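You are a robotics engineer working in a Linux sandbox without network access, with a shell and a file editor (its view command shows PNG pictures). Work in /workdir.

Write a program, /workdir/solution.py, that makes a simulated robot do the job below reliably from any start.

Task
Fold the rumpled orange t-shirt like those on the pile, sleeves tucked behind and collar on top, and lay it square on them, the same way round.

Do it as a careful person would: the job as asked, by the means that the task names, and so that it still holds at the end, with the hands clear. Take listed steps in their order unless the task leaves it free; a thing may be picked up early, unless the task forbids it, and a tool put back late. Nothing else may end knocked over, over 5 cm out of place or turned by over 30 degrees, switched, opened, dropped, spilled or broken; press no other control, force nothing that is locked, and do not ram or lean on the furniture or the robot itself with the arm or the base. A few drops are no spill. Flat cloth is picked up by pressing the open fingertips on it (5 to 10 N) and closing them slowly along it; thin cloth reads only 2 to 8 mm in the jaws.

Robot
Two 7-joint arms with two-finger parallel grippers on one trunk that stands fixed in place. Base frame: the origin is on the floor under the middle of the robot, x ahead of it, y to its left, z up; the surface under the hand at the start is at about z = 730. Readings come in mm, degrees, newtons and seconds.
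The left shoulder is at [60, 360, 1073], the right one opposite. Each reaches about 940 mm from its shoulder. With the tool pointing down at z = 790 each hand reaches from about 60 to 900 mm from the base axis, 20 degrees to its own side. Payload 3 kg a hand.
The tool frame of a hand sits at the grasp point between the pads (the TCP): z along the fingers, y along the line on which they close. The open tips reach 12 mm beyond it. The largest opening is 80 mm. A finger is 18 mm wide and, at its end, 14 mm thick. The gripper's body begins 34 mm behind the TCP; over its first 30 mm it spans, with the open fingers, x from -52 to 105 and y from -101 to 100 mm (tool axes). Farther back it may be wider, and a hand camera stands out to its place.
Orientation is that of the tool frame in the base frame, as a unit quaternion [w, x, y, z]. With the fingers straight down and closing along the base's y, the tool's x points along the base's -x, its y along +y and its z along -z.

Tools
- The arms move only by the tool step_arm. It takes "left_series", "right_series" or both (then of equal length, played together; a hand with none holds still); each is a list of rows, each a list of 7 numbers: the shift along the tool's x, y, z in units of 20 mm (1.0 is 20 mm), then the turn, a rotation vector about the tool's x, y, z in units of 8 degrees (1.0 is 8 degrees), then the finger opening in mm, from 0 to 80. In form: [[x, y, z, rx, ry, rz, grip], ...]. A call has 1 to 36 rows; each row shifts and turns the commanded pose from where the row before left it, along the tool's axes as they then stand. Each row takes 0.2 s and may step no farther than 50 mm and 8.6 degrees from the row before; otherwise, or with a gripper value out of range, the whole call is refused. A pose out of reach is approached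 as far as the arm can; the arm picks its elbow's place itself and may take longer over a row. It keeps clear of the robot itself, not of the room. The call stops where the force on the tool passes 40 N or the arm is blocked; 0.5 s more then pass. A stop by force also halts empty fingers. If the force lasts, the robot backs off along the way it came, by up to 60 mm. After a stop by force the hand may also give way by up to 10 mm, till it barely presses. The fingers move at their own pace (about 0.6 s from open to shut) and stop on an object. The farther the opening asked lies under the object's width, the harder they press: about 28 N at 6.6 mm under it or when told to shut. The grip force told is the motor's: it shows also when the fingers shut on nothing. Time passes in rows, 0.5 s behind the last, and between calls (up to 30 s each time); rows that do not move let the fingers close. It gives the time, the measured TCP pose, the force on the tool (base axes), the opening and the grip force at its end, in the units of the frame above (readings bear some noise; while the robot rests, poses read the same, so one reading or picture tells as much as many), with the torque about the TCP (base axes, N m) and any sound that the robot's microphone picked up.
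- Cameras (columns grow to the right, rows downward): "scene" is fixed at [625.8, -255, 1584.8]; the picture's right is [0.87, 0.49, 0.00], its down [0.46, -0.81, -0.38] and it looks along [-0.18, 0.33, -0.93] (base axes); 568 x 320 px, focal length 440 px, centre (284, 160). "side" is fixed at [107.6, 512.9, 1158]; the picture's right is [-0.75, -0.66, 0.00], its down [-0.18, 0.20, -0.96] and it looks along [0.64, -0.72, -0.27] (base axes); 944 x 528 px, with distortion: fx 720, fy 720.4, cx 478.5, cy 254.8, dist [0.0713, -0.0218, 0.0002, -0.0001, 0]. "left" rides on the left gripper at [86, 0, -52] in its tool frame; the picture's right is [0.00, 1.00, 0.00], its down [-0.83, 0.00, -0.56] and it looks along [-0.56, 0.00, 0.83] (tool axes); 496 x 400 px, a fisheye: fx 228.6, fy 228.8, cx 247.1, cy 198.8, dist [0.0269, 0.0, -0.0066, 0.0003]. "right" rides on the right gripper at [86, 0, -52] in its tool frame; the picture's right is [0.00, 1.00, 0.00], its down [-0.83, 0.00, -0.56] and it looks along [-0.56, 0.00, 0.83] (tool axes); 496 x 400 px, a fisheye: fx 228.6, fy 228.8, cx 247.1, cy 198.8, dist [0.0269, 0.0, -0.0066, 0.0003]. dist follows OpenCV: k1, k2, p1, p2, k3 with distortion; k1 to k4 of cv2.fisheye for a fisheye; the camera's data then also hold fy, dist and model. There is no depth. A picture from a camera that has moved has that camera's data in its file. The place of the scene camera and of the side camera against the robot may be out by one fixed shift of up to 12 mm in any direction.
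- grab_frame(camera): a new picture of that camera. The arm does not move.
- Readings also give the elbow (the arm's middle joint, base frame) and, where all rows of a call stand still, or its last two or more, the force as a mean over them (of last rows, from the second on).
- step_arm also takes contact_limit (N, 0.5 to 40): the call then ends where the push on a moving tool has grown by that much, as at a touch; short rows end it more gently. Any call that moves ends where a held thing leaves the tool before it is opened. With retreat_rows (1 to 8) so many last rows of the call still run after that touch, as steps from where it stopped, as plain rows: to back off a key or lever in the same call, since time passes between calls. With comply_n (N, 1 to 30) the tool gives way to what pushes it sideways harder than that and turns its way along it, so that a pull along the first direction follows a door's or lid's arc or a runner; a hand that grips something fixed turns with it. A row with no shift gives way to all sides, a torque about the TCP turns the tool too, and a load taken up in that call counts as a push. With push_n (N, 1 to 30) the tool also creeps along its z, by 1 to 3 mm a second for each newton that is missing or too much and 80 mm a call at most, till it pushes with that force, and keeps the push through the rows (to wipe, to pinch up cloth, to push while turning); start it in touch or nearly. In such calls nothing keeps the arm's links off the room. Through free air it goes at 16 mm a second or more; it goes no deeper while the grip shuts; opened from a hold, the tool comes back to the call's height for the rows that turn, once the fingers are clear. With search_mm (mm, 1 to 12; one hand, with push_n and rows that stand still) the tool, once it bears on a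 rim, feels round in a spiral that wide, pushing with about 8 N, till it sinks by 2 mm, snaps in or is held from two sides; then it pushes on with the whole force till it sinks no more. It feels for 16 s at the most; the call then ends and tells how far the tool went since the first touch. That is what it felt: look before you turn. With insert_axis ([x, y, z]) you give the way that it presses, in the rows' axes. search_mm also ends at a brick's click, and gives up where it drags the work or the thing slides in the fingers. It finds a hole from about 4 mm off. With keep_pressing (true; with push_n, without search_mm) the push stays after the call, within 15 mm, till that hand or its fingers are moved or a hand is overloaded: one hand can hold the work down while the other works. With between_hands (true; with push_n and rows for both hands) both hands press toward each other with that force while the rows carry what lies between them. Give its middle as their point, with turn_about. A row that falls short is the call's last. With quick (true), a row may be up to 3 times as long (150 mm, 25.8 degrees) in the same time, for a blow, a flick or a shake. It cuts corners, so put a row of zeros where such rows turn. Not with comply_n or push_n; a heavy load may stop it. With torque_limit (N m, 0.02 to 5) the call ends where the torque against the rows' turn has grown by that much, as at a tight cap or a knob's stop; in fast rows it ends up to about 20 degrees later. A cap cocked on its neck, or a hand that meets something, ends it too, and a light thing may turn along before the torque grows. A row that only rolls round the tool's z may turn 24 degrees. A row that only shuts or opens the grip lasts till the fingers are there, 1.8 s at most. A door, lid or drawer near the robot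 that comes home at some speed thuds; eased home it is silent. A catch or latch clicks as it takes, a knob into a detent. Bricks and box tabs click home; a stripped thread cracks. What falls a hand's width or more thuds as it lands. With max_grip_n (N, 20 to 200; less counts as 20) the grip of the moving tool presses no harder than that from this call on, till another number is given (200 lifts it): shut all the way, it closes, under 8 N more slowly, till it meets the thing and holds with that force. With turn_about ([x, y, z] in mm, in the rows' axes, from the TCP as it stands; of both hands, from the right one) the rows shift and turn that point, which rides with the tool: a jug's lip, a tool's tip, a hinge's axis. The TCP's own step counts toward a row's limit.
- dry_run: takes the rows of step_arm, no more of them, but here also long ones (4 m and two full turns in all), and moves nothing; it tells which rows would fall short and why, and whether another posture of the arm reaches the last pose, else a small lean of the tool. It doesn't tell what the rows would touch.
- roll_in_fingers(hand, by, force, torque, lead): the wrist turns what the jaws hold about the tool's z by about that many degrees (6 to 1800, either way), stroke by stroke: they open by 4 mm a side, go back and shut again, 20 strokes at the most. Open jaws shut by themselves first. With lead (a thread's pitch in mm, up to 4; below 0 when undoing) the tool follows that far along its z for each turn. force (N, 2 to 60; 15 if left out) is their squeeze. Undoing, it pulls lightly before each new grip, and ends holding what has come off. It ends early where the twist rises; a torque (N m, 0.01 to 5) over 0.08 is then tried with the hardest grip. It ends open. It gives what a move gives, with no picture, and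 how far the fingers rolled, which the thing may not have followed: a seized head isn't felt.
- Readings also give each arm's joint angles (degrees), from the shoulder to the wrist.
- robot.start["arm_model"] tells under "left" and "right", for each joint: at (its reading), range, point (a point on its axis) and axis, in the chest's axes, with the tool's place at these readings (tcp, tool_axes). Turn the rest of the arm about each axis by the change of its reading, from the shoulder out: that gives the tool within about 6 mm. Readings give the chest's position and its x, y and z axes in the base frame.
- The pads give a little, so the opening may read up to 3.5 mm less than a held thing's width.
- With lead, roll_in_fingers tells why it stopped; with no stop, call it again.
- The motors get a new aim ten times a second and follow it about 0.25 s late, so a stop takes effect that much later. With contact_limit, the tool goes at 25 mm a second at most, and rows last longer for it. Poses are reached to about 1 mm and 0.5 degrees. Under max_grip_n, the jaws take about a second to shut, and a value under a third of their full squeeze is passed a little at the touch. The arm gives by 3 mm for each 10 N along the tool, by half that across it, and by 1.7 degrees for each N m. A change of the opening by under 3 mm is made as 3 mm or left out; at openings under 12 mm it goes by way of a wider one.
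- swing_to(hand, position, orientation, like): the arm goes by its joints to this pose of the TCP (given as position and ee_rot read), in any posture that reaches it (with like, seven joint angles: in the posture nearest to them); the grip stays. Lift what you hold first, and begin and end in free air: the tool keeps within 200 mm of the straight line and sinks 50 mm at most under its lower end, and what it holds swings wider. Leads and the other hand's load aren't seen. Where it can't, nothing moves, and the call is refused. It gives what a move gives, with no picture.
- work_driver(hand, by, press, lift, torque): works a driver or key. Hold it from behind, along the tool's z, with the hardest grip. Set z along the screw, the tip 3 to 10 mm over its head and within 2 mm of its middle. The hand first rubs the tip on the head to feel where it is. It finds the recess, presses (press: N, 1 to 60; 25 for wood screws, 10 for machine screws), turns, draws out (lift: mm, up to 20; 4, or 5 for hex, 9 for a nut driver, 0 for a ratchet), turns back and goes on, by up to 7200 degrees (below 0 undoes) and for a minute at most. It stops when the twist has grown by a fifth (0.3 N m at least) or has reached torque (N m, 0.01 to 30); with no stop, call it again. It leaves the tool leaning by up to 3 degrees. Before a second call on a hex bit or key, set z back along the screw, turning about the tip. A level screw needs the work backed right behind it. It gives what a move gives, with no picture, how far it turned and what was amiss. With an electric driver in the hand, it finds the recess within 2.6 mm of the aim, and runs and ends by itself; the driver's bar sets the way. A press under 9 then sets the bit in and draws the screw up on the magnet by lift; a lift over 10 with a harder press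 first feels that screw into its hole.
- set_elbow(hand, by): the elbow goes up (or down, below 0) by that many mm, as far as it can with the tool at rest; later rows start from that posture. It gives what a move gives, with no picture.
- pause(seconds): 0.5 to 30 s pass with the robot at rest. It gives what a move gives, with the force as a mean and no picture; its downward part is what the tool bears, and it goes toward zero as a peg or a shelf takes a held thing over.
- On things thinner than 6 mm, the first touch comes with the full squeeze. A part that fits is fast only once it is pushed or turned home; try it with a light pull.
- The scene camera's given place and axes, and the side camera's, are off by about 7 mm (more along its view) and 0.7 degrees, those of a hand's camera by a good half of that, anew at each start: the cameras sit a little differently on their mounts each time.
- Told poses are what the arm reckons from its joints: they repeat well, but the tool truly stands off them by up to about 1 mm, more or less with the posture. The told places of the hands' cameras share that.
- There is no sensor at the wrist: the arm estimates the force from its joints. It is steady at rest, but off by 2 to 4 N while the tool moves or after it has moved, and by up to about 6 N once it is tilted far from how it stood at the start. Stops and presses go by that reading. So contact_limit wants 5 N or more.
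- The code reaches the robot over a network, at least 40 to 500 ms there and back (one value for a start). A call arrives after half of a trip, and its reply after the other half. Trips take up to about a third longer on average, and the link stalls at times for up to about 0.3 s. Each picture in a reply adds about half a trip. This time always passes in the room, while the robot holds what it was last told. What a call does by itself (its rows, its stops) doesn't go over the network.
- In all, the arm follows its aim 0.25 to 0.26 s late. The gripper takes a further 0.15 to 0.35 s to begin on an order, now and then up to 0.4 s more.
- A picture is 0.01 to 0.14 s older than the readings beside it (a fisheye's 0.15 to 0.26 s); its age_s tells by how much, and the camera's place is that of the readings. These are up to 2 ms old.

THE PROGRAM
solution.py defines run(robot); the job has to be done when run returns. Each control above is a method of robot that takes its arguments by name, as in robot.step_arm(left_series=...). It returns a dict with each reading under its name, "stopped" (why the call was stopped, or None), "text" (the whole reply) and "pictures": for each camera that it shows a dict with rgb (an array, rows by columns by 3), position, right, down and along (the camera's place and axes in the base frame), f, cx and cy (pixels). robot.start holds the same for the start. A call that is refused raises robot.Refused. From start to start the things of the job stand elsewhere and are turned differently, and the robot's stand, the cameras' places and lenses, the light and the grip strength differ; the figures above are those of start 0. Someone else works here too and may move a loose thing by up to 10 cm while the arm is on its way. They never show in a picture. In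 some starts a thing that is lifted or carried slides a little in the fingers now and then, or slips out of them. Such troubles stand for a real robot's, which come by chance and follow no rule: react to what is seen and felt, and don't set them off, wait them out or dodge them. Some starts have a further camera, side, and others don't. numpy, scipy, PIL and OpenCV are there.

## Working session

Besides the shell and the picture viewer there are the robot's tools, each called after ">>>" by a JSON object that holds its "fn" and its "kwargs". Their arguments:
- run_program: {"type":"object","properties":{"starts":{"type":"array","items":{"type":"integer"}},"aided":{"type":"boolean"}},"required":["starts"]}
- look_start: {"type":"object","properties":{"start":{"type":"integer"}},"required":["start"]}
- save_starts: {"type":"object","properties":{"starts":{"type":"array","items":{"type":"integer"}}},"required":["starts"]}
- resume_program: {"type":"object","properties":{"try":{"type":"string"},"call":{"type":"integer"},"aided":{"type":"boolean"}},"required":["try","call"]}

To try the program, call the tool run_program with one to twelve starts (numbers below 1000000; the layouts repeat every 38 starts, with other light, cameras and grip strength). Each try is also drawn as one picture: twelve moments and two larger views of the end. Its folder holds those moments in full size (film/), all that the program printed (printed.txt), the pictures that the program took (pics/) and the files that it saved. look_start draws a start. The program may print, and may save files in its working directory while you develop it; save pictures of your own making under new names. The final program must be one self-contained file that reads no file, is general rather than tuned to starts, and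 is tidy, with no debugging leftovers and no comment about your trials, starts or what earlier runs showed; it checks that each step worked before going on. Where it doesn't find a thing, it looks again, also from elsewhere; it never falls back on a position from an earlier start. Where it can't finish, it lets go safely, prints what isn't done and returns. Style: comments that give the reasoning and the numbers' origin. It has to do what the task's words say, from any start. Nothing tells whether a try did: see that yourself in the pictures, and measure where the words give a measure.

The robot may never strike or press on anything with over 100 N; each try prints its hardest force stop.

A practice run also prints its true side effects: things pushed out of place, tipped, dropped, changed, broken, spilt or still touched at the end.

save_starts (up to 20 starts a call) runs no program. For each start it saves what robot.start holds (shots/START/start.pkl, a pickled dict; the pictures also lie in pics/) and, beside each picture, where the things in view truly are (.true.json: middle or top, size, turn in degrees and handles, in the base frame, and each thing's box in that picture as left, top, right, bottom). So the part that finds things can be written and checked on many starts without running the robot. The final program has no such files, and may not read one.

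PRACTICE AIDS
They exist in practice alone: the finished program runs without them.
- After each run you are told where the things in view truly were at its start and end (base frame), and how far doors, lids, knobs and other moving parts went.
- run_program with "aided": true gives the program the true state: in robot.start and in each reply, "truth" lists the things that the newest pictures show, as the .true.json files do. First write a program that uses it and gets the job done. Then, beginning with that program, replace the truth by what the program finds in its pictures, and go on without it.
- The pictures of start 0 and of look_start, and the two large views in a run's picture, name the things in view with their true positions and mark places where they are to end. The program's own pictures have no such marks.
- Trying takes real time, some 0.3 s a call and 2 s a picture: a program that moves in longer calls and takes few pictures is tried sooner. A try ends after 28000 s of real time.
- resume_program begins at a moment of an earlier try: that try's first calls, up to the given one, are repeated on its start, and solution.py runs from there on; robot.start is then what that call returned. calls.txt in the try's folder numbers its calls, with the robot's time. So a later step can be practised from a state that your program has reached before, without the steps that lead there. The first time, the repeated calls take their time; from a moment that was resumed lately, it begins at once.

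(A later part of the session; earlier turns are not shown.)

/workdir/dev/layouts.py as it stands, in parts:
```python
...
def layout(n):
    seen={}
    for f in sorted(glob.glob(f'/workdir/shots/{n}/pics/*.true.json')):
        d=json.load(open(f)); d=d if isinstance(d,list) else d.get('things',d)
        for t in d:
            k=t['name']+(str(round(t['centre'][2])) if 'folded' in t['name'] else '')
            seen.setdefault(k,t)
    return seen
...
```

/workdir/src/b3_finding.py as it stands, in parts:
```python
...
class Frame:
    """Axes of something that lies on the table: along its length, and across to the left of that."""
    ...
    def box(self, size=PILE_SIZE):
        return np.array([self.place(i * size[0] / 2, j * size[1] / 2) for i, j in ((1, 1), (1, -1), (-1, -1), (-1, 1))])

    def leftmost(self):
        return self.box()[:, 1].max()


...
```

```bash
cd /workdir && ls dev; cat dev/kin.py dev/ed.py dev/brief.sh dev/score.py; cat dev/build.sh
```

```text
a_motion_014.py
a_motion_015.py
a_motion_017.py
b3_finding_018.py
b3_finding_019.py
brief.sh
build.sh
c_job_010.py
c_job_014.py
c_job_015.py
c_job_016.py
c_job_017.py
c_job_018.py
c_job_019.py
c_job_021.py
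cam.py
crop.py
ed.py
ends.py
fails.sh
fake.py
fake2.py
fake3.py
fake_script.py
hang.py
hemp.py
kin.py
layouts.pkl
layouts.py
lib0.py
mont.py
routes.py
score.py
sh.py
sheet.py
show.py
sol_008.py
sol_018.py
stages.py
summ.py
t1.py
t10.py
t11.py
t2.py
t3.py
t4.py
t5.py
t6.py
t7.py
t8.py
t9.py
v1.py
v2.py
v3.py
v4.py
x_push.py
x_rehearse.py
zoom.py
"capsule model of the two arms"
import pickle,glob,re,numpy as np
from scipy.spatial.transform import Rotation as R
S=pickle.load(open('/workdir/shots/0/start.pkl','rb')); M=S['arm_model']; C=np.array([0,0,1072.7])
def rot(ax,deg):
    a=np.radians(deg); K=np.array([[0,-ax[2],ax[1]],[ax[2],0,-ax[0]],[-ax[1],ax[0],0]]); return np.eye(3)+np.sin(a)*K+(1-np.cos(a))*K@K
def fk(h,q):
    m=M[h]; Rm,t=np.eye(3),np.zeros(3); P=[];A=[]
    for pt,axis,at,a in zip(m['point'],m['axis'],m['at'],q):
        p=Rm@np.array(pt)+t; ax=Rm@np.array(axis); P.append(p+C); A.append(ax)
        r=rot(ax,a-at); Rm=r@Rm; t=r@(t-p)+p
    return np.array(P),np.array(A),Rm@np.array(m['tcp'])+t+C,Rm@np.array(m['tool_axes']).T
def segs(h,q):
    P,A,t,r=fk(h,q); z=r[:,2]; w=t-207*z
    return {'base':(P[0]-[0,0,330],P[0]),'upper':(P[0],P[2]),'elbow':(P[2],P[3]),'fore':(P[3],P[4]),'w56':(P[4],w),'w7':(w-40*z,t-100*z),
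            'hand':(t-65*z+75*r[:,1],t-65*z-75*r[:,1]),'cam':(t-55*z+60*r[:,0],t-55*z+85*r[:,0])}
def sd(a,b):
    s=np.linspace(0,1,15)[:,None]; return np.linalg.norm((a[0]+s*(a[1]-a[0]))[:,None]-(b[0]+s*(b[1]-b[0]))[None],axis=2).min()
RAD=dict(base=70,upper=65,elbow=65,fore=60,w56=55,w7=48,hand=32,cam=25)
def gaps(ql,qr):
    a,b=segs('left',ql),segs('right',qr)
    return sorted((round(sd(a[i],b[j])-RAD[i]-RAD[j]),i,j) for i in a for j in b)
if __name__=='__main__':
    rows=[]
    for f in glob.glob('/workdir/runs/01[5-9]_start*/log.txt'):
        for l in open(f):
            q=re.findall(r' q(\[[-\d,]+\])',l)
            if len(q)==2: 
                g=gaps(eval(q[0]),eval(q[1]))
                if g[0][0]<90 or 'blocked' in l or 'passed' in l: rows.append((g[0][0],f[14:25],l.split()[0],g[:2],'BLOCKED' if 'other arm' in l else 'FORCE' if 'passed' in l else ''))
    rows.sort()
    for r in rows[:22]: print(*r)
    print('...')
    for r in rows[22:]:
        if r[-1]: print(*r)
def ik(h,pos,axes,q0,hold=None):
    "damped least squares from q0; hold: wanted q3"
    q=np.array(q0,float)
    for it in range(60):
        P,A,t,r=fk(h,q); e=np.r_[pos-t,200*R.from_matrix(axes@r.T).as_rotvec()]
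        J=np.radians(1)*np.array([np.r_[np.cross(a,t-p),200*a] for p,a in zip(P,A)]).T
        d=J.T@np.linalg.solve(J@J.T+0.01*np.eye(6),e)
        if hold is not None:
            N=np.eye(7)-np.linalg.pinv(J)@J; d+=N[:,2]*0.5*(hold-q[2])/max(N[2,2],0.05)
        q+=d*min(1,15/max(abs(d).max(),1e-9))
    return q,np.linalg.norm(e)
A,B,C,V_='/workdir/src/a_motion.py','/workdir/src/b3_finding.py','/workdir/src/c_job.py','/workdir/src/b_vision.py'
def sub(f,a,b):
    s=open(f).read(); assert s.count(a)==1,(f,a,s.count(a)); open(f,'w').write(s.replace(a,b))
def between(f,a,b,new):
    s=open(f).read(); i=s.index(a); j=s.index(b,i); open(f,'w').write(s[:i]+new+s[j:])
# brief.sh RUN regex starts...
r=$1; p=$2; shift; shift
for s in "$@"; do echo "== $s"; grep -E "^($p)" /workdir/runs/${r}_start$s/log.txt | sed 's/np.float64//g; s/\(\.[0-9]\)[0-9]*/\1/g' | uniq | awk '/^pinched/{printf "%s ", substr($0,9); next} {print}' | tr -d "'" | sed 's/left: /L/g; s/right: /R/g; s/the force on the tool passed its limit.*measured one/FORCE/; s/; the commanded pose is now the measured one//' | cut -c1-230; done
"true end state in the pile's frame, from the last logged picture"
import sys,glob,re,numpy as np
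def way(a): return np.array([np.cos(np.radians(a)),np.sin(np.radians(a))])
for d in sorted(glob.glob(f'/workdir/runs/{sys.argv[1]}_start*'),key=lambda d:int(d.split('start')[1])):
    L=[l for l in open(d+'/log.txt') if ' pic ' in l and 'corners' in l and ' P[' in l]
    if not L: continue
    l=L[-1]; g=lambda k:np.array(eval(re.search(r'\b'+k+r'=(\S+)',l).group(1)),float)
    P=re.findall(r'P(\[[-\d,]+\])(-?\d+)',l)[0]; o=np.array(eval(P[0])); a=float(P[1])
    f=lambda p:np.column_stack([(np.atleast_2d(p)[:,:2]-o)@way(a),(np.atleast_2d(p)[:,:2]-o)@way(a+90),np.atleast_2d(p)[:,2]-771]).round().astype(int)
    c=f(g('corners')); c=c[np.argsort(np.arctan2(c[:,1],c[:,0]))]
    print(d.split('start')[1],'corners',str(c.tolist()).replace(' ',''),'top',g('top_z')-771,'hem',str(f(g('own_corners'))[:2].tolist()).replace(' ',''),'neck',f(g('neck'))[0],g('lies_open'))
cd /workdir; cat src/a_motion.py src/b_vision.py src/b2_shape.py src/b3_finding.py src/c_job.py src/z_dev.py $1 > solution.py; python3 -c "import runpy; runpy.run_path('solution.py'); print('ok')"; python3 -m pyflakes solution.py 2>/dev/null | head
```

```bash
cd /workdir && python3 dev/sheet.py 022 2,26,28,35 'd\d\d_(strip|packet|end)' 5 && ls runs/022_start2 && sh dev/brief.sh 022 'near|abreast|PERFORM|TROUBLE|half|folded|shove|return|route|stack|variant' 2 26 28 35
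```

```text
calls.txt
d01_heap.pkl
d01_heap.png
d02_tail.pkl
d02_tail.png
d03_diag.pkl
d03_diag.png
d04_lie.pkl
d04_lie.png
d05_lie.pkl
d05_lie.png
d06_lie.pkl
d06_lie.png
d07_strip.pkl
d07_strip.png
d09_hem.pkl
d09_hem.png
d10_packet.pkl
d10_packet.png
d12_packet.pkl
d12_packet.png
d15_end.pkl
d15_end.png
d17_end.pkl
d17_end.png
film
film.png
log.txt
pics
printed.txt
s08_strip_side.jpg
s11_packet_side.jpg
s13_packet_side.jpg
s14_carry_scene.jpg
s14_carry_side.jpg
s16_end_side.jpg
s18_end_side.jpg
solution.py
== 2
near 431.0 pile [ 676. -195.] -28.9 yc 234 xn 461.0
PERFORM turn_over 36 {(0.0, 0.0): inf}
PERFORM fold_far_side 33 {(0.0, 0.0): inf}
shove 90 66 right 0 [744. -72. 754.]
PERFORM shove 35 {(0.0,): inf}
folded [559. 222.] 92.9 length 471 widths [193, 194, 199, 201, 197, 195, 205] widest 106 print []
half collar [551. 373.] drawn 83 skew 4 opening 56 brush 0
abreast {L([648.0, 4.0], (12.0)), R([492.0, 4.0], (16.0))}
PERFORM fold_in_half 36 {(0.5, 0.5): inf}
abreast {L([648.0, 4.0], (12.0)), R([492.0, 4.0], (16.0))}
half seen 25
folded [552. 282.] 95.2 length 234 widths [195, 199, 200, 202, 204, 210, 212] widest 106 print []
route 130 [(0, 60)]
shove 0 60 right 0 [ 767. -325.  747.]
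PERFORM shove 35 {(0.0,): inf}
route 0 []
folded [553. 282.] 95.2 length 233 widths [198, 198, 199, 202, 204, 208, 214] widest 107 print []
variant carry 70 free 169 skew 6 brush 1
abreast {L([641.0, 197.0], (14.0)), R([480.0, 194.0], (14.0))}
PERFORM carry 19 {(0.5, 0.5): inf}
abreast {L([641.0, 197.0], (14.0)), R([480.0, 194.0], (14.0))}
stack along -116 122 across -120 110 print [([20.0, -11.0], -2.8)]
return 73 60 -6.4
route 272 [(-90, (59.5)), (180, (72.5))]
shove -90 60 right 0 [ 498. -320.  747.]
PERFORM shove 35 {(0.0,): inf}
return 73 -3 -3.1
route 143 [(180, (72.9))]
shove 180 73 right 0 [479. -70. 747.]
PERFORM shove 35 {(0.0,): inf}
return 13 -11 -1.5
route 0 []
stack along -116 120 across -121 108 print [([20.0, -13.0], -2.5)]
== 26
near 237.0 pile [ 473. -245.] 9.0 yc 156 xn 285.0
PERFORM turn_over 36 {(0.0, 0.0): inf}
PERFORM fold_far_side 33 {(0.0, 0.0): inf}
shove 90 59 right 0 [ 451. -106.  754.]
PERFORM shove 35 {(0.0,): inf}
folded [387. 148.] 94.9 length 478 widths [195, 204, 208, 204, 199, 198, 185] widest 108 print []
half collar [379. 250.] drawn 136 skew 2 opening 44 brush 1
abreast {L([485.0, -77.0], (20.0)), R([329.0, -85.0], (0.0))}
PERFORM fold_in_half 28 {(0.5, 0.5): inf}
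abreast {L([485.0, -77.0], (20.0)), R([329.0, -85.0], (0.0))}
half seen 29
folded [385. 158.] 98.2 length 238 widths [203, 200, 201, 201, 200, 205, 203] widest 103 print []
route 0 []
folded [385. 158.] 98.2 length 238 widths [201, 201, 201, 200, 203, 205, 200] widest 104 print []
variant carry 56 free 189 skew 2 brush 0
abreast {L([478.0, 70.0], (20.0)), R([319.0, 51.0], (0.0))}
PERFORM carry 34 {(0.5, 0.5): inf}
abreast {L([478.0, 70.0], (20.0)), R([319.0, 51.0], (0.0))}
stack along -112 143 across -105 111 print [([58.0, -12.0], 3.2)]
return -8 59 -4.0
route 129 [(-90, (58.5))]
shove -90 59 right 0 [ 499. -447.  747.]
PERFORM shove 35 {(0.0,): inf}
shove trouble a move fell short: stopped in row 8 (right hand): FORCE
return -7 16 -0.7
route 0 []
stack along -114 141 across -107 110 print [([56.0, -12.0], 2.9)]
== 28
near 193.0 pile [ 395. -207.] -3.7 yc 185 xn 241.0
PERFORM turn_over 36 {(0.0, 0.0): inf}
PERFORM fold_far_side 33 {(0.0, 0.0): inf}
shove 90 58 right 0 [404. -66. 754.]
PERFORM shove 35 {(0.0,): inf}
folded [342. 171.] 90.5 length 480 widths [193, 197, 201, 203, 201, 204, 207] widest 104 print []
half collar [341. 220.] drawn 192 skew 1 opening 44 brush 0
abreast {L([422.0, -59.0], (20.0)), R([266.0, -58.0], (0.0))}
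PERFORM fold_in_half 36 {(0.5, 0.5): inf}
abreast {L([422.0, -59.0], (20.0)), R([266.0, -58.0], (0.0))}
half seen 15
folded [329. 121.] 92.3 length 241 widths [207, 211, 207, 207, 210, 209, 211] widest 106 print []
route 170 [(139, 100)]
shove 139 100 right 0 [ 298. -149.  754.]
PERFORM shove 35 {(0.0,): inf}
route 0 []
folded [329. 122.] 92.5 length 241 widths [207, 211, 208, 208, 209, 210, 213] widest 107 print []
variant carry 44 free 202 skew 0 brush 1
abreast {L([413.0, 21.0], (20.0)), R([253.0, 15.0], (0.0))}
PERFORM carry 19 {(0.5, 0.5): inf}
abreast {L([413.0, 21.0], (20.0)), R([253.0, 15.0], (0.0))}
stack along -110 125 across -121 108 print [([52.0, -22.0], -5.4)]
return -88 119 3.5
route 348 [(-90, (119.3)), (0, (88.3))]
shove -90 119 right 0 [ 482. -471.  747.]
PERFORM shove 35 {(0.0,): inf}
shove trouble a move fell short: stopped in row 11 (right hand): FORCE
return -83 65 8.0
route 287 [(-90, (64.6)), (0, (82.7))]
shove -90 65 right 0 [ 493. -409.  747.]
PERFORM shove 35 {(0.0,): inf}
shove trouble a move fell short: stopped in row 9 (right hand): FORCE
return -80 30 11.5
route 249 [(-90, (29.8)), (0, (79.5))]
shove -90 30 right 0 [ 497. -369.  747.]
PERFORM shove 35 {(0.0,): inf}
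return -78 10 14.5
route 148 [(0, (77.8))]
shove 0 78 right 0 [ 630. -172.  747.]
PERFORM shove 35 {(0.0,): inf}
return -5 12 14.0
route 0 []
stack along -108 126 across -119 107 print [([57.0, -23.0], -6.5)]
== 35
near 339.0 pile [ 676. -273.] -19.4 yc 145 xn 369.0
PERFORM turn_over 36 {(0.0, 0.0): inf}
PERFORM fold_far_side 33 {(0.0, 0.0): inf}
shove 90 61 right 0 [ 722. -140.  754.]
PERFORM shove 35 {(0.0,): inf}
folded [470. 138.] 94.4 length 481 widths [198, 200, 204, 202, 198, 190, 186] widest 107 print []
half collar [457. 309.] drawn 69 skew -1 opening 44 brush 1
abreast {L([565.0, -84.0], (20.0)), R([410.0, -98.0], (5.0))}
PERFORM fold_in_half 28 {(0.5, 0.5): inf}
abreast {L([565.0, -84.0], (20.0)), R([410.0, -98.0], (5.0))}
half seen 21
folded [461. 214.] 97.7 length 248 widths [213, 207, 199, 197, 197, 201, 205] widest 109 print []
route 210 [(-41, 140)]
shove -41 140 right 0 [ 734. -472.  747.]
PERFORM shove 35 {(0.0,): inf}
route 0 []
folded [461. 213.] 97.3 length 245 widths [213, 207, 198, 199, 198, 203, 204] widest 110 print []
variant carry 70 free 182 skew 1 brush 1
abreast {L([552.0, 128.0], (20.0)), R([393.0, 110.0], (3.0))}
PERFORM carry 19 {(0.5, 0.5): inf}
abreast {L([552.0, 128.0], (20.0)), R([393.0, 110.0], (3.0))}
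stack along -111 135 across -111 102 print [([42.0, -6.0], 3.8)]
return 84 -32 -1.6
route 256 [(90, (32.1)), (180, (83.7))]
shove 90 32 right 0 [661. -78. 754.]
PERFORM shove 35 {(0.0,): inf}
return 87 -2 -5.6
route 157 [(180, (87.1))]
shove 180 87 right 0 [ 453. -166.  747.]
PERFORM shove 35 {(0.0,): inf}
return -6 -9 -3.7
route 0 []
stack along -111 136 across -110 104 print [([42.0, -4.0], 3.6)]
```

View /workdir/view/a.jpg

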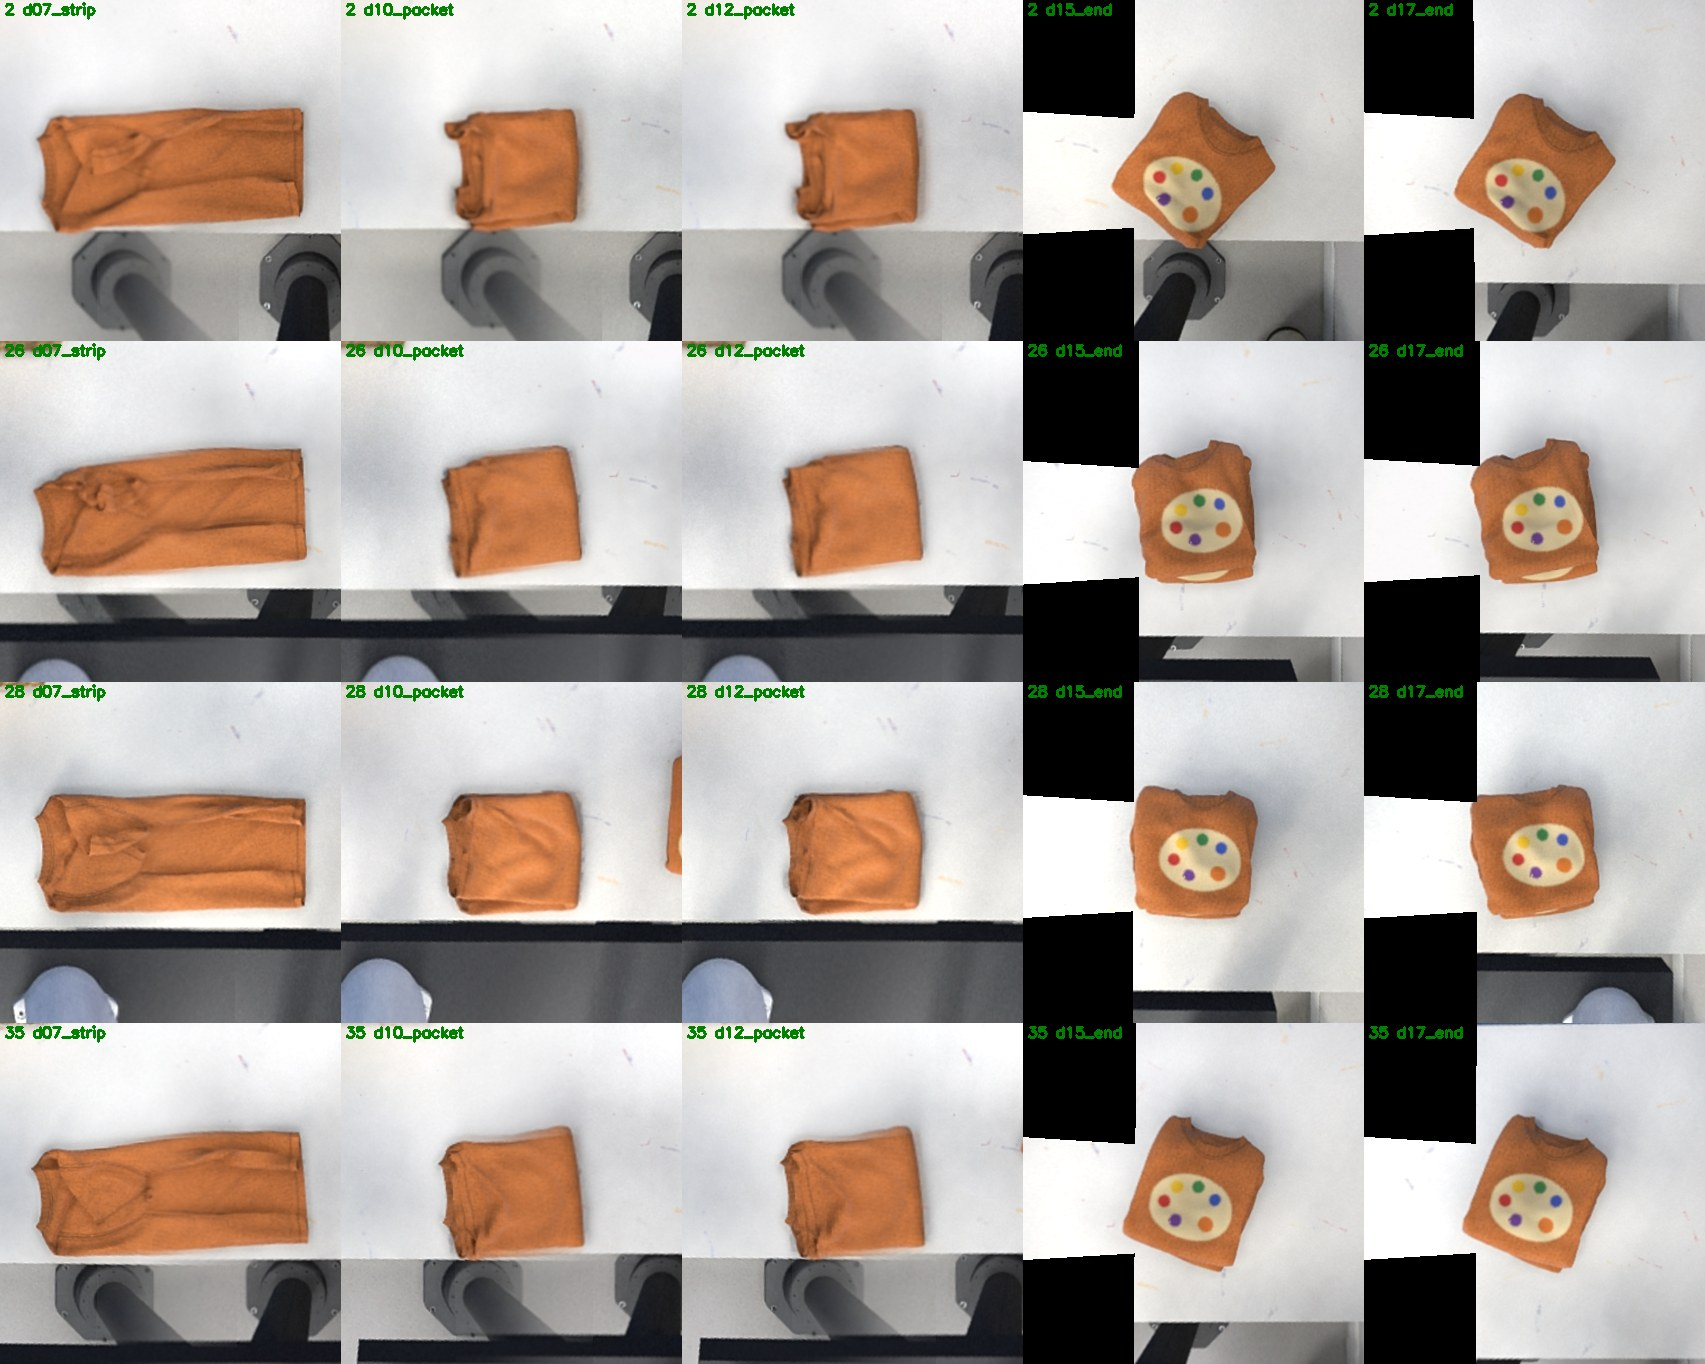

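```bash
cd /workdir && cat dev/layouts.py | head -40; cat dev/routes.py; python3 - <<'E'
import pickle
L=pickle.load(open('dev/layouts.pkl','rb'))
print(type(L)); 
k=list(L)[0] if isinstance(L,dict) else 0
print(L[k])
E
```

```text
import json,glob,numpy as np,pickle
def layout(n):
    seen={}
    for f in sorted(glob.glob(f'/workdir/shots/{n}/pics/*.true.json')):
        d=json.load(open(f)); d=d if isinstance(d,list) else d.get('things',d)
        for t in d:
            k=t['name']+(str(round(t['centre'][2])) if 'folded' in t['name'] else '')
            seen.setdefault(k,t)
    return seen
if __name__=='__main__':
    s=layout(0)
    for k,t in s.items(): print(k,{a:b for a,b in t.items() if a!='box'})
    import sys
    exec(open('/workdir/src/a_motion.py').read()+open('/workdir/src/b_vision.py').read())
    for n in range(38):
        s=layout(n); p=[t for k,t in s.items() if 'folded' in k]; p.sort(key=lambda t:-t['centre'][2])
        st=pickle.load(open(f'/workdir/shots/{n}/start.pkl','rb'))
        plan=Plan([st['pictures'][h] for h in HANDS],730.)
        blue=(plan.yellow<-0.25)[:,(PLAN_Y>-500)&(PLAN_Y<300)].mean(1)>0.3
        far=PLAN_X[np.argmax(blue&(PLAN_X>700))]
        t=p[0] if p else None
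        if t:
            c=np.array(t['centre'][:2]); a=way(t['yaw']+90); b=way(t['yaw']+180)
            cs=np.array([c+i*122*a+j*107*b for i in(-1,1) for j in(-1,1)])
            print(n,'near',int(far-700),'pile',c.astype(int),'dir',int(t['yaw']+90),'ymax',int(cs[:,1].max()),'xmin',int(cs[:,0].min()),'xmax',int(cs[:,0].max()),'Rfar',int(np.linalg.norm(c+122*a-[60,-360])),'Rnear',int(np.linalg.norm(c-122*a-[60,-360])),'Lnearleft',int(np.linalg.norm(c-122*a+85*b-[60,360])),'heap',np.array(s['orange t-shirt']['centre'][:2]).astype(int))
import sys,pickle,runpy,os,time,numpy as np
os.makedirs('/tmp/f',exist_ok=True); os.chdir('/tmp/f')
g=runpy.run_path('/workdir/solution.py'); G=g['run'].__globals__; G.update(g); globals().update({k:v for k,v in g.items() if not k.startswith('__')})
class R: start=pickle.load(open(f'/workdir/shots/0/start.pkl','rb'))
for n,(near,c,a) in pickle.load(open('/workdir/dev/layouts.pkl','rb')).items():
    if len(sys.argv)>1 and str(n) not in sys.argv[1:]: continue
    j=Job(R); j.near=near; j.pile=home=Frame(c,wrap(a)); j.yc=max(j.pile.leftmost()+276,10); T=[]
    def shove(side,d,tilt=0.):
        hand,lack,(f,l),p=j.stroke(j.pile,side,d,tilt); j.pile=p; T.append(f'({side},{d:.0f}){hand[0]}'+(f'!{lack:.0f}' if lack>2 else '')); return p.origin
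    j.shove=shove; j.park=j.locate_pile=lambda *a:None
    j.make_room(j.yc-244); fold=min(j.yc+240,j.y_limit+45)-236; T.append(f'| fold {fold:.0f}')
    t=time.time()
    for leg in j.way_in(fold): shove(*leg)
    p=j.pile; T.append(f'-> {p.origin.round().astype(int)} L{radius("left",p.place(138,80)):.0f} R{radius("right",p.place(-90,-80)):.0f} gap{fold-p.leftmost():.0f} |')
    for _ in range(3):
        along,across=j.pile.local(home.origin)
        a_,b=(180 if along>0 else 0,abs(along)),(90 if across<0 else -90,abs(across))
        legs=j.route([[],[a_],[b],[a_,b],[b,a_]],lambda p:max(np.linalg.norm(p.origin-home.origin)-18,0),20.)
        if not legs: break
        shove(*legs[0],20.)
    print(n,int(near),np.round(c).astype(int),round(wrap(a)),*T,f'{time.time()-t:.1f}s')
<class 'dict'>
(np.float64(340.0), [686.0, -355.0], 1.0)
```

```bash
cd /workdir && cat > dev/basket.py <<'E'
import sys,pickle,numpy as np
sys.path.insert(0,'/workdir/dev')
from layouts import layout
exec(open('/workdir/src/a_motion.py').read()+open('/workdir/src/b_vision.py').read()+open('/workdir/src/b2_shape.py').read()+open('/workdir/src/b3_finding.py').read())
L=pickle.load(open('dev/layouts.pkl','rb'))
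rows=[]
for n,(near,c,a) in L.items():
    s=layout(n); p=Frame(c,a)
    b=[t for k,t in s.items() if 'basket' in k]
    others=[k for k in s if 'basket' not in k and 't-shirt' not in k]
    txt=''
    if b:
        t=b[0]; f=Frame(t['centre'][:2],t['yaw']); box=f.box(np.array(t['size'][:2]))
        txt=f"basket x {box[:,0].min():.0f} (near+{box[:,0].min()-near:.0f}) y {box[:,1].min():.0f}..{box[:,1].max():.0f}  corners {box.round().astype(int).tolist()}"
    rows.append((p.leftmost(),f"{n} near {near:.0f} leftmost {p.leftmost():.0f} yc {p.leftmost()+276:.0f} {txt} {others}"))
for r in sorted(rows): print(r[1])
E
python3 dev/basket.py
```

```text
13 near 360 leftmost -449 yc -173  []
6 near 186 leftmost -413 yc -137  []
5 near 380 leftmost -383 yc -107  []
29 near 238 leftmost -371 yc -95 basket x 670 (near+432) y 230..590  corners [[920, 230], [670, 230], [670, 590], [920, 590]] []
23 near 284 leftmost -356 yc -80  []
15 near 336 leftmost -334 yc -58  []
24 near 290 leftmost -328 yc -52  []
31 near 342 leftmost -323 yc -47  []
18 near 240 leftmost -320 yc -44  []
16 near 384 leftmost -314 yc -38  []
36 near 382 leftmost -305 yc -29  []
34 near 400 leftmost -303 yc -27  []
14 near 240 leftmost -297 yc -21 basket x 670 (near+430) y 230..590  corners [[920, 230], [670, 230], [670, 590], [920, 590]] []
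3 near 280 leftmost -281 yc -5 basket x 720 (near+440) y 180..540  corners [[970, 180], [720, 180], [720, 540], [970, 540]] []
32 near 390 leftmost -281 yc -5  []
17 near 190 leftmost -280 yc -4 basket x 620 (near+430) y 280..640  corners [[870, 280], [620, 280], [620, 640], [870, 640]] []
37 near 346 leftmost -280 yc -4  []
4 near 324 leftmost -270 yc 6  []
21 near 450 leftmost -266 yc 10  []
27 near 294 leftmost -250 yc 26 basket x 720 (near+426) y 280..640  corners [[970, 280], [720, 280], [720, 640], [970, 640]] []
0 near 340 leftmost -245 yc 31  []
9 near 342 leftmost -237 yc 39  []
20 near 386 leftmost -234 yc 42  []
19 near 404 leftmost -233 yc 43  []
30 near 388 leftmost -233 yc 43  []
1 near 432 leftmost -222 yc 54  []
10 near 190 leftmost -197 yc 79 basket x 620 (near+430) y 380..740  corners [[870, 380], [620, 380], [620, 740], [870, 740]] []
33 near 406 leftmost -196 yc 80  []
22 near 390 leftmost -180 yc 96  []
7 near 386 leftmost -166 yc 110  []
11 near 488 leftmost -149 yc 127  []
8 near 296 leftmost -127 yc 149 basket x 720 (near+424) y 330..690  corners [[970, 330], [720, 330], [720, 690], [970, 690]] []
35 near 336 leftmost -126 yc 150  []
25 near 246 leftmost -124 yc 152  []
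26 near 240 leftmost -118 yc 158  []
28 near 190 leftmost -78 yc 198  []
2 near 456 leftmost -52 yc 224  []
```

```bash
cd /workdir && cat dev/sheet.py; python3 - <<'E'
import cv2,glob,numpy as np
ims=[]
for s in (0,1,2,6,7,10,11,13,21,26,28,35):
    im=cv2.imread(f'runs/022_start{s}/d01_heap.png'); im=cv2.resize(im,None,fx=.5,fy=.5); cv2.putText(im,str(s),(5,20),0,.7,(0,0,255),2); ims.append(im)
cv2.imwrite('view/a.jpg',np.vstack([np.hstack(ims[i:i+4]) for i in range(0,12,4)]))
E
```

```text
"sheet.py RUN starts(comma|all) glob [cols] [half-size mm] [scale]: crops of the plan pictures round the shirt, one row a start"
import sys,glob,os,re,cv2,numpy as np,pickle
sys.path.insert(0,'/workdir/dev')
from zoom import *
run=sys.argv[1]; starts=sorted(int(d.split('start')[1]) for d in glob.glob(f'/workdir/runs/{run}_start*')) if sys.argv[2]=='all' else list(map(int,sys.argv[2].split(',')))
pat=re.compile(sys.argv[3]); cols=int(sys.argv[4]); half=float(sys.argv[5]) if len(sys.argv)>5 else 310; sc=float(sys.argv[6]) if len(sys.argv)>6 else 0.55
N=int(2*half*sc); ims=[]
for n in starts:
    d=f'/workdir/runs/{run}_start{n}/'
    fs=sorted((f for f in os.listdir(d) if re.match(r'[ds]\d\d_',f) and not f.endswith('png') and pat.search(f)),key=lambda f:f[1:3])
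    for f in fs:
        if f.endswith('pkl'):
            cams=pickle.load(open(d+f,'rb')); z=785 if 'end' in f or 'pile' in f else 737
            plan=Plan(cams,float(z)); g=plan.garments()
            if 'end' in f or 'pile' in f: m=max(g,key=lambda m:area(m&plan.cream))
            else: m=max(g,key=lambda m:points_of(m)[:,1].mean()+area(m)/1000)
            p=points_of(m); c=(p.min(0)+p.max(0))/2
            im=ortho(cams,c[0]-half,c[0]+half,c[1]-half,c[1]+half,z,sc,False)
        else:
            im=cv2.imread(d+f); h,w=im.shape[:2]; k=N/min(w,int(h*1.3)); im=cv2.resize(im,None,fx=k,fy=k,interpolation=cv2.INTER_AREA); x=max(0,(im.shape[1]-N)//2); im=im[:,x:x+N]
        o=np.zeros((N,N,3),np.uint8); o[:min(N,im.shape[0]),:min(N,im.shape[1])]=im[:N,:N]
        cv2.putText(o,f'{n} {f[:-4]}',(4,14),0,0.5,(0,130,0),2); ims.append(o)
while len(ims)%cols: ims.append(ims[0]*0)
cv2.imwrite('/workdir/view/a.jpg',np.vstack([np.hstack(ims[i:i+cols]) for i in range(0,len(ims),cols)]),[1,88])
```

View /workdir/view/a.jpg

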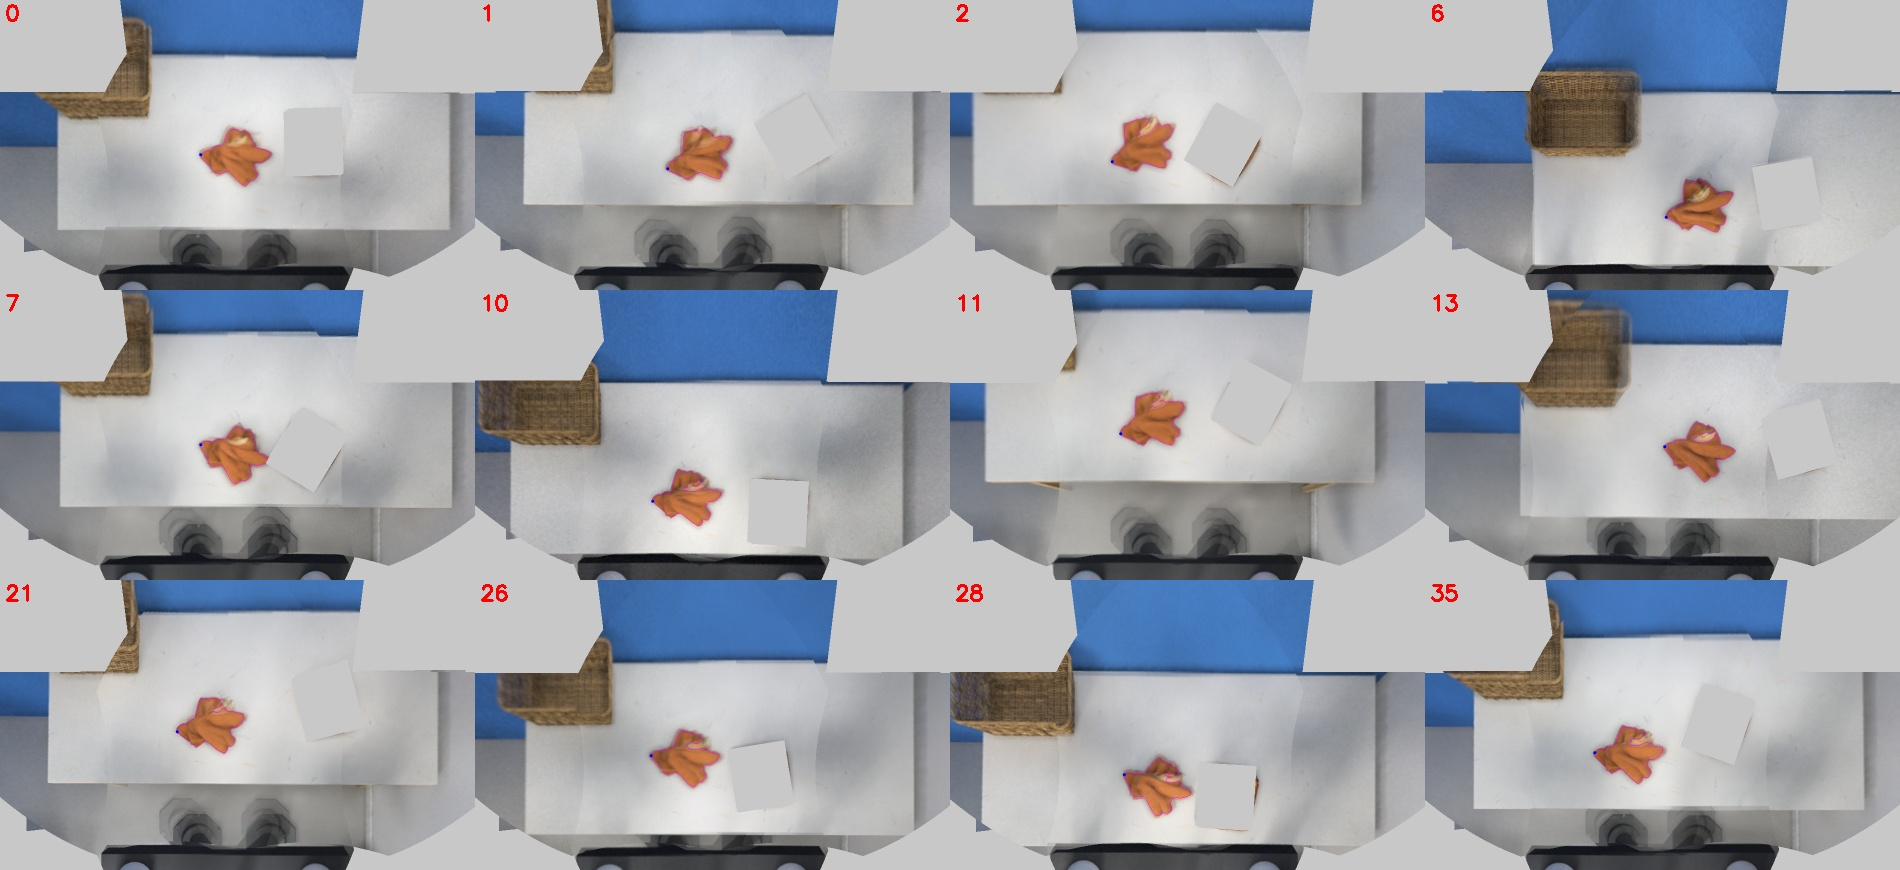

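```bash
cd /workdir && python3 dev/sheet.py 022 6,13,21,11 'd\d\d_(diag|lie|strip)' 6 330 0.48 && sh dev/brief.sh 022 'near|lie|diagonal|far|folded' 6 13 21 11
```

```text
== 6
near 189.0 pile [ 483. -542.] 9.7 yc 10 xn 237.0
diagonal 633 -134
lie 621 -85 up False length 502 wedge 101 hem 306 True fold [-104, -104, -110, -115, -121, -128, -132, -137] bow 3 span [ 96. 105. 121.] False
lie 627 -94 up True length 492 wedge 101 hem 278 True fold [-111, -109, -106, -107, -105, -104, -104, -104] bow 2 span [114. 104.  99.] False
lie 627 -89 up False length 504 wedge 97 hem 272 True fold [-99, -96, -96, -97, -97, -100, -102, -103] bow 3 span [97. 92. 91.] True
far left 131 339 157
far right 473 257 169
folded [345.  -1.] 90.4 length 483 widths [199, 201, 209, 209, 205, 201, 203] widest 107 print []
== 13
near 335.0 pile [ 653. -590.] 15.7 yc 10 xn 365.0
diagonal 632 -132
lie 578 -87 up False length 482 wedge 102 hem 306 True fold [-115, -120, -122, -127, -132, -134, -135, -141] bow 2 span [115. 119. 126.] False
lie 603 -91 up True length 480 wedge 100 hem 282 True fold [-112, -112, -109, -108, -107, -109, -110, -107] bow 2 span [112. 106. 100.] False
lie 516 -88 up False length 483 wedge 98 hem 282 True fold [-100, -100, -103, -107, -109, -109, -111, -113] bow 2 span [105. 101. 105.] True
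far left 119 348 148
far right 450 270 156
folded [468.   4.] 91.5 length 465 widths [199, 203, 207, 207, 205, 203, 201] widest 105 print []
== 21
near 435.0 pile [ 763. -405.] 14.1 yc 10 xn 465.0
diagonal 624 -137
lie 578 -85 up False length 492 wedge 97 hem 300 True fold [-100, -105, -110, -115, -118, -122, -130, -150] bow 10 span [ 98. 102. 130.] False
lie 602 -92 up True length 479 wedge 107 hem 278 True fold [-111, -107, -106, -106, -106, -107, -109, -109] bow 3 span [112. 104.  92.] False
lie 602 -91 up False length 491 wedge 95 hem 271 True fold [-102, -104, -105, -105, -104, -106, -103, -102] bow 2 span [118. 103.  92.] True
far left 139 350 146
far right 471 258 168
folded [572.  -4.] 89.5 length 470 widths [193, 197, 205, 207, 209, 205, 207] widest 108 print []
== 11
near 487.0 pile [ 799. -304.] -28.3 yc 125 xn 517.0
diagonal 603 -136
lie 507 -81 up False length 488 wedge 98 hem 303 True fold [-92, -99, -107, -116, -123, -131, -141, -151] bow 2 span [ 90.  97. 120.] True
lie 585 -91 up True length 478 wedge 99 hem 272 True fold [-99, -96, -95, -96, -95, -95, -96, -97] bow 2 span [99. 94. 88.] False
lie 553 -89 up False length 489 wedge 99 hem 263 True fold [-91, -91, -92, -94, -95, -97, -100, -104] bow 2 span [106.  89.  83.] True
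far left 121 336 160
far right 465 249 177
folded [634. 112.] 89.4 length 466 widths [195, 199, 201, 203, 205, 207, 209] widest 110 print []
```

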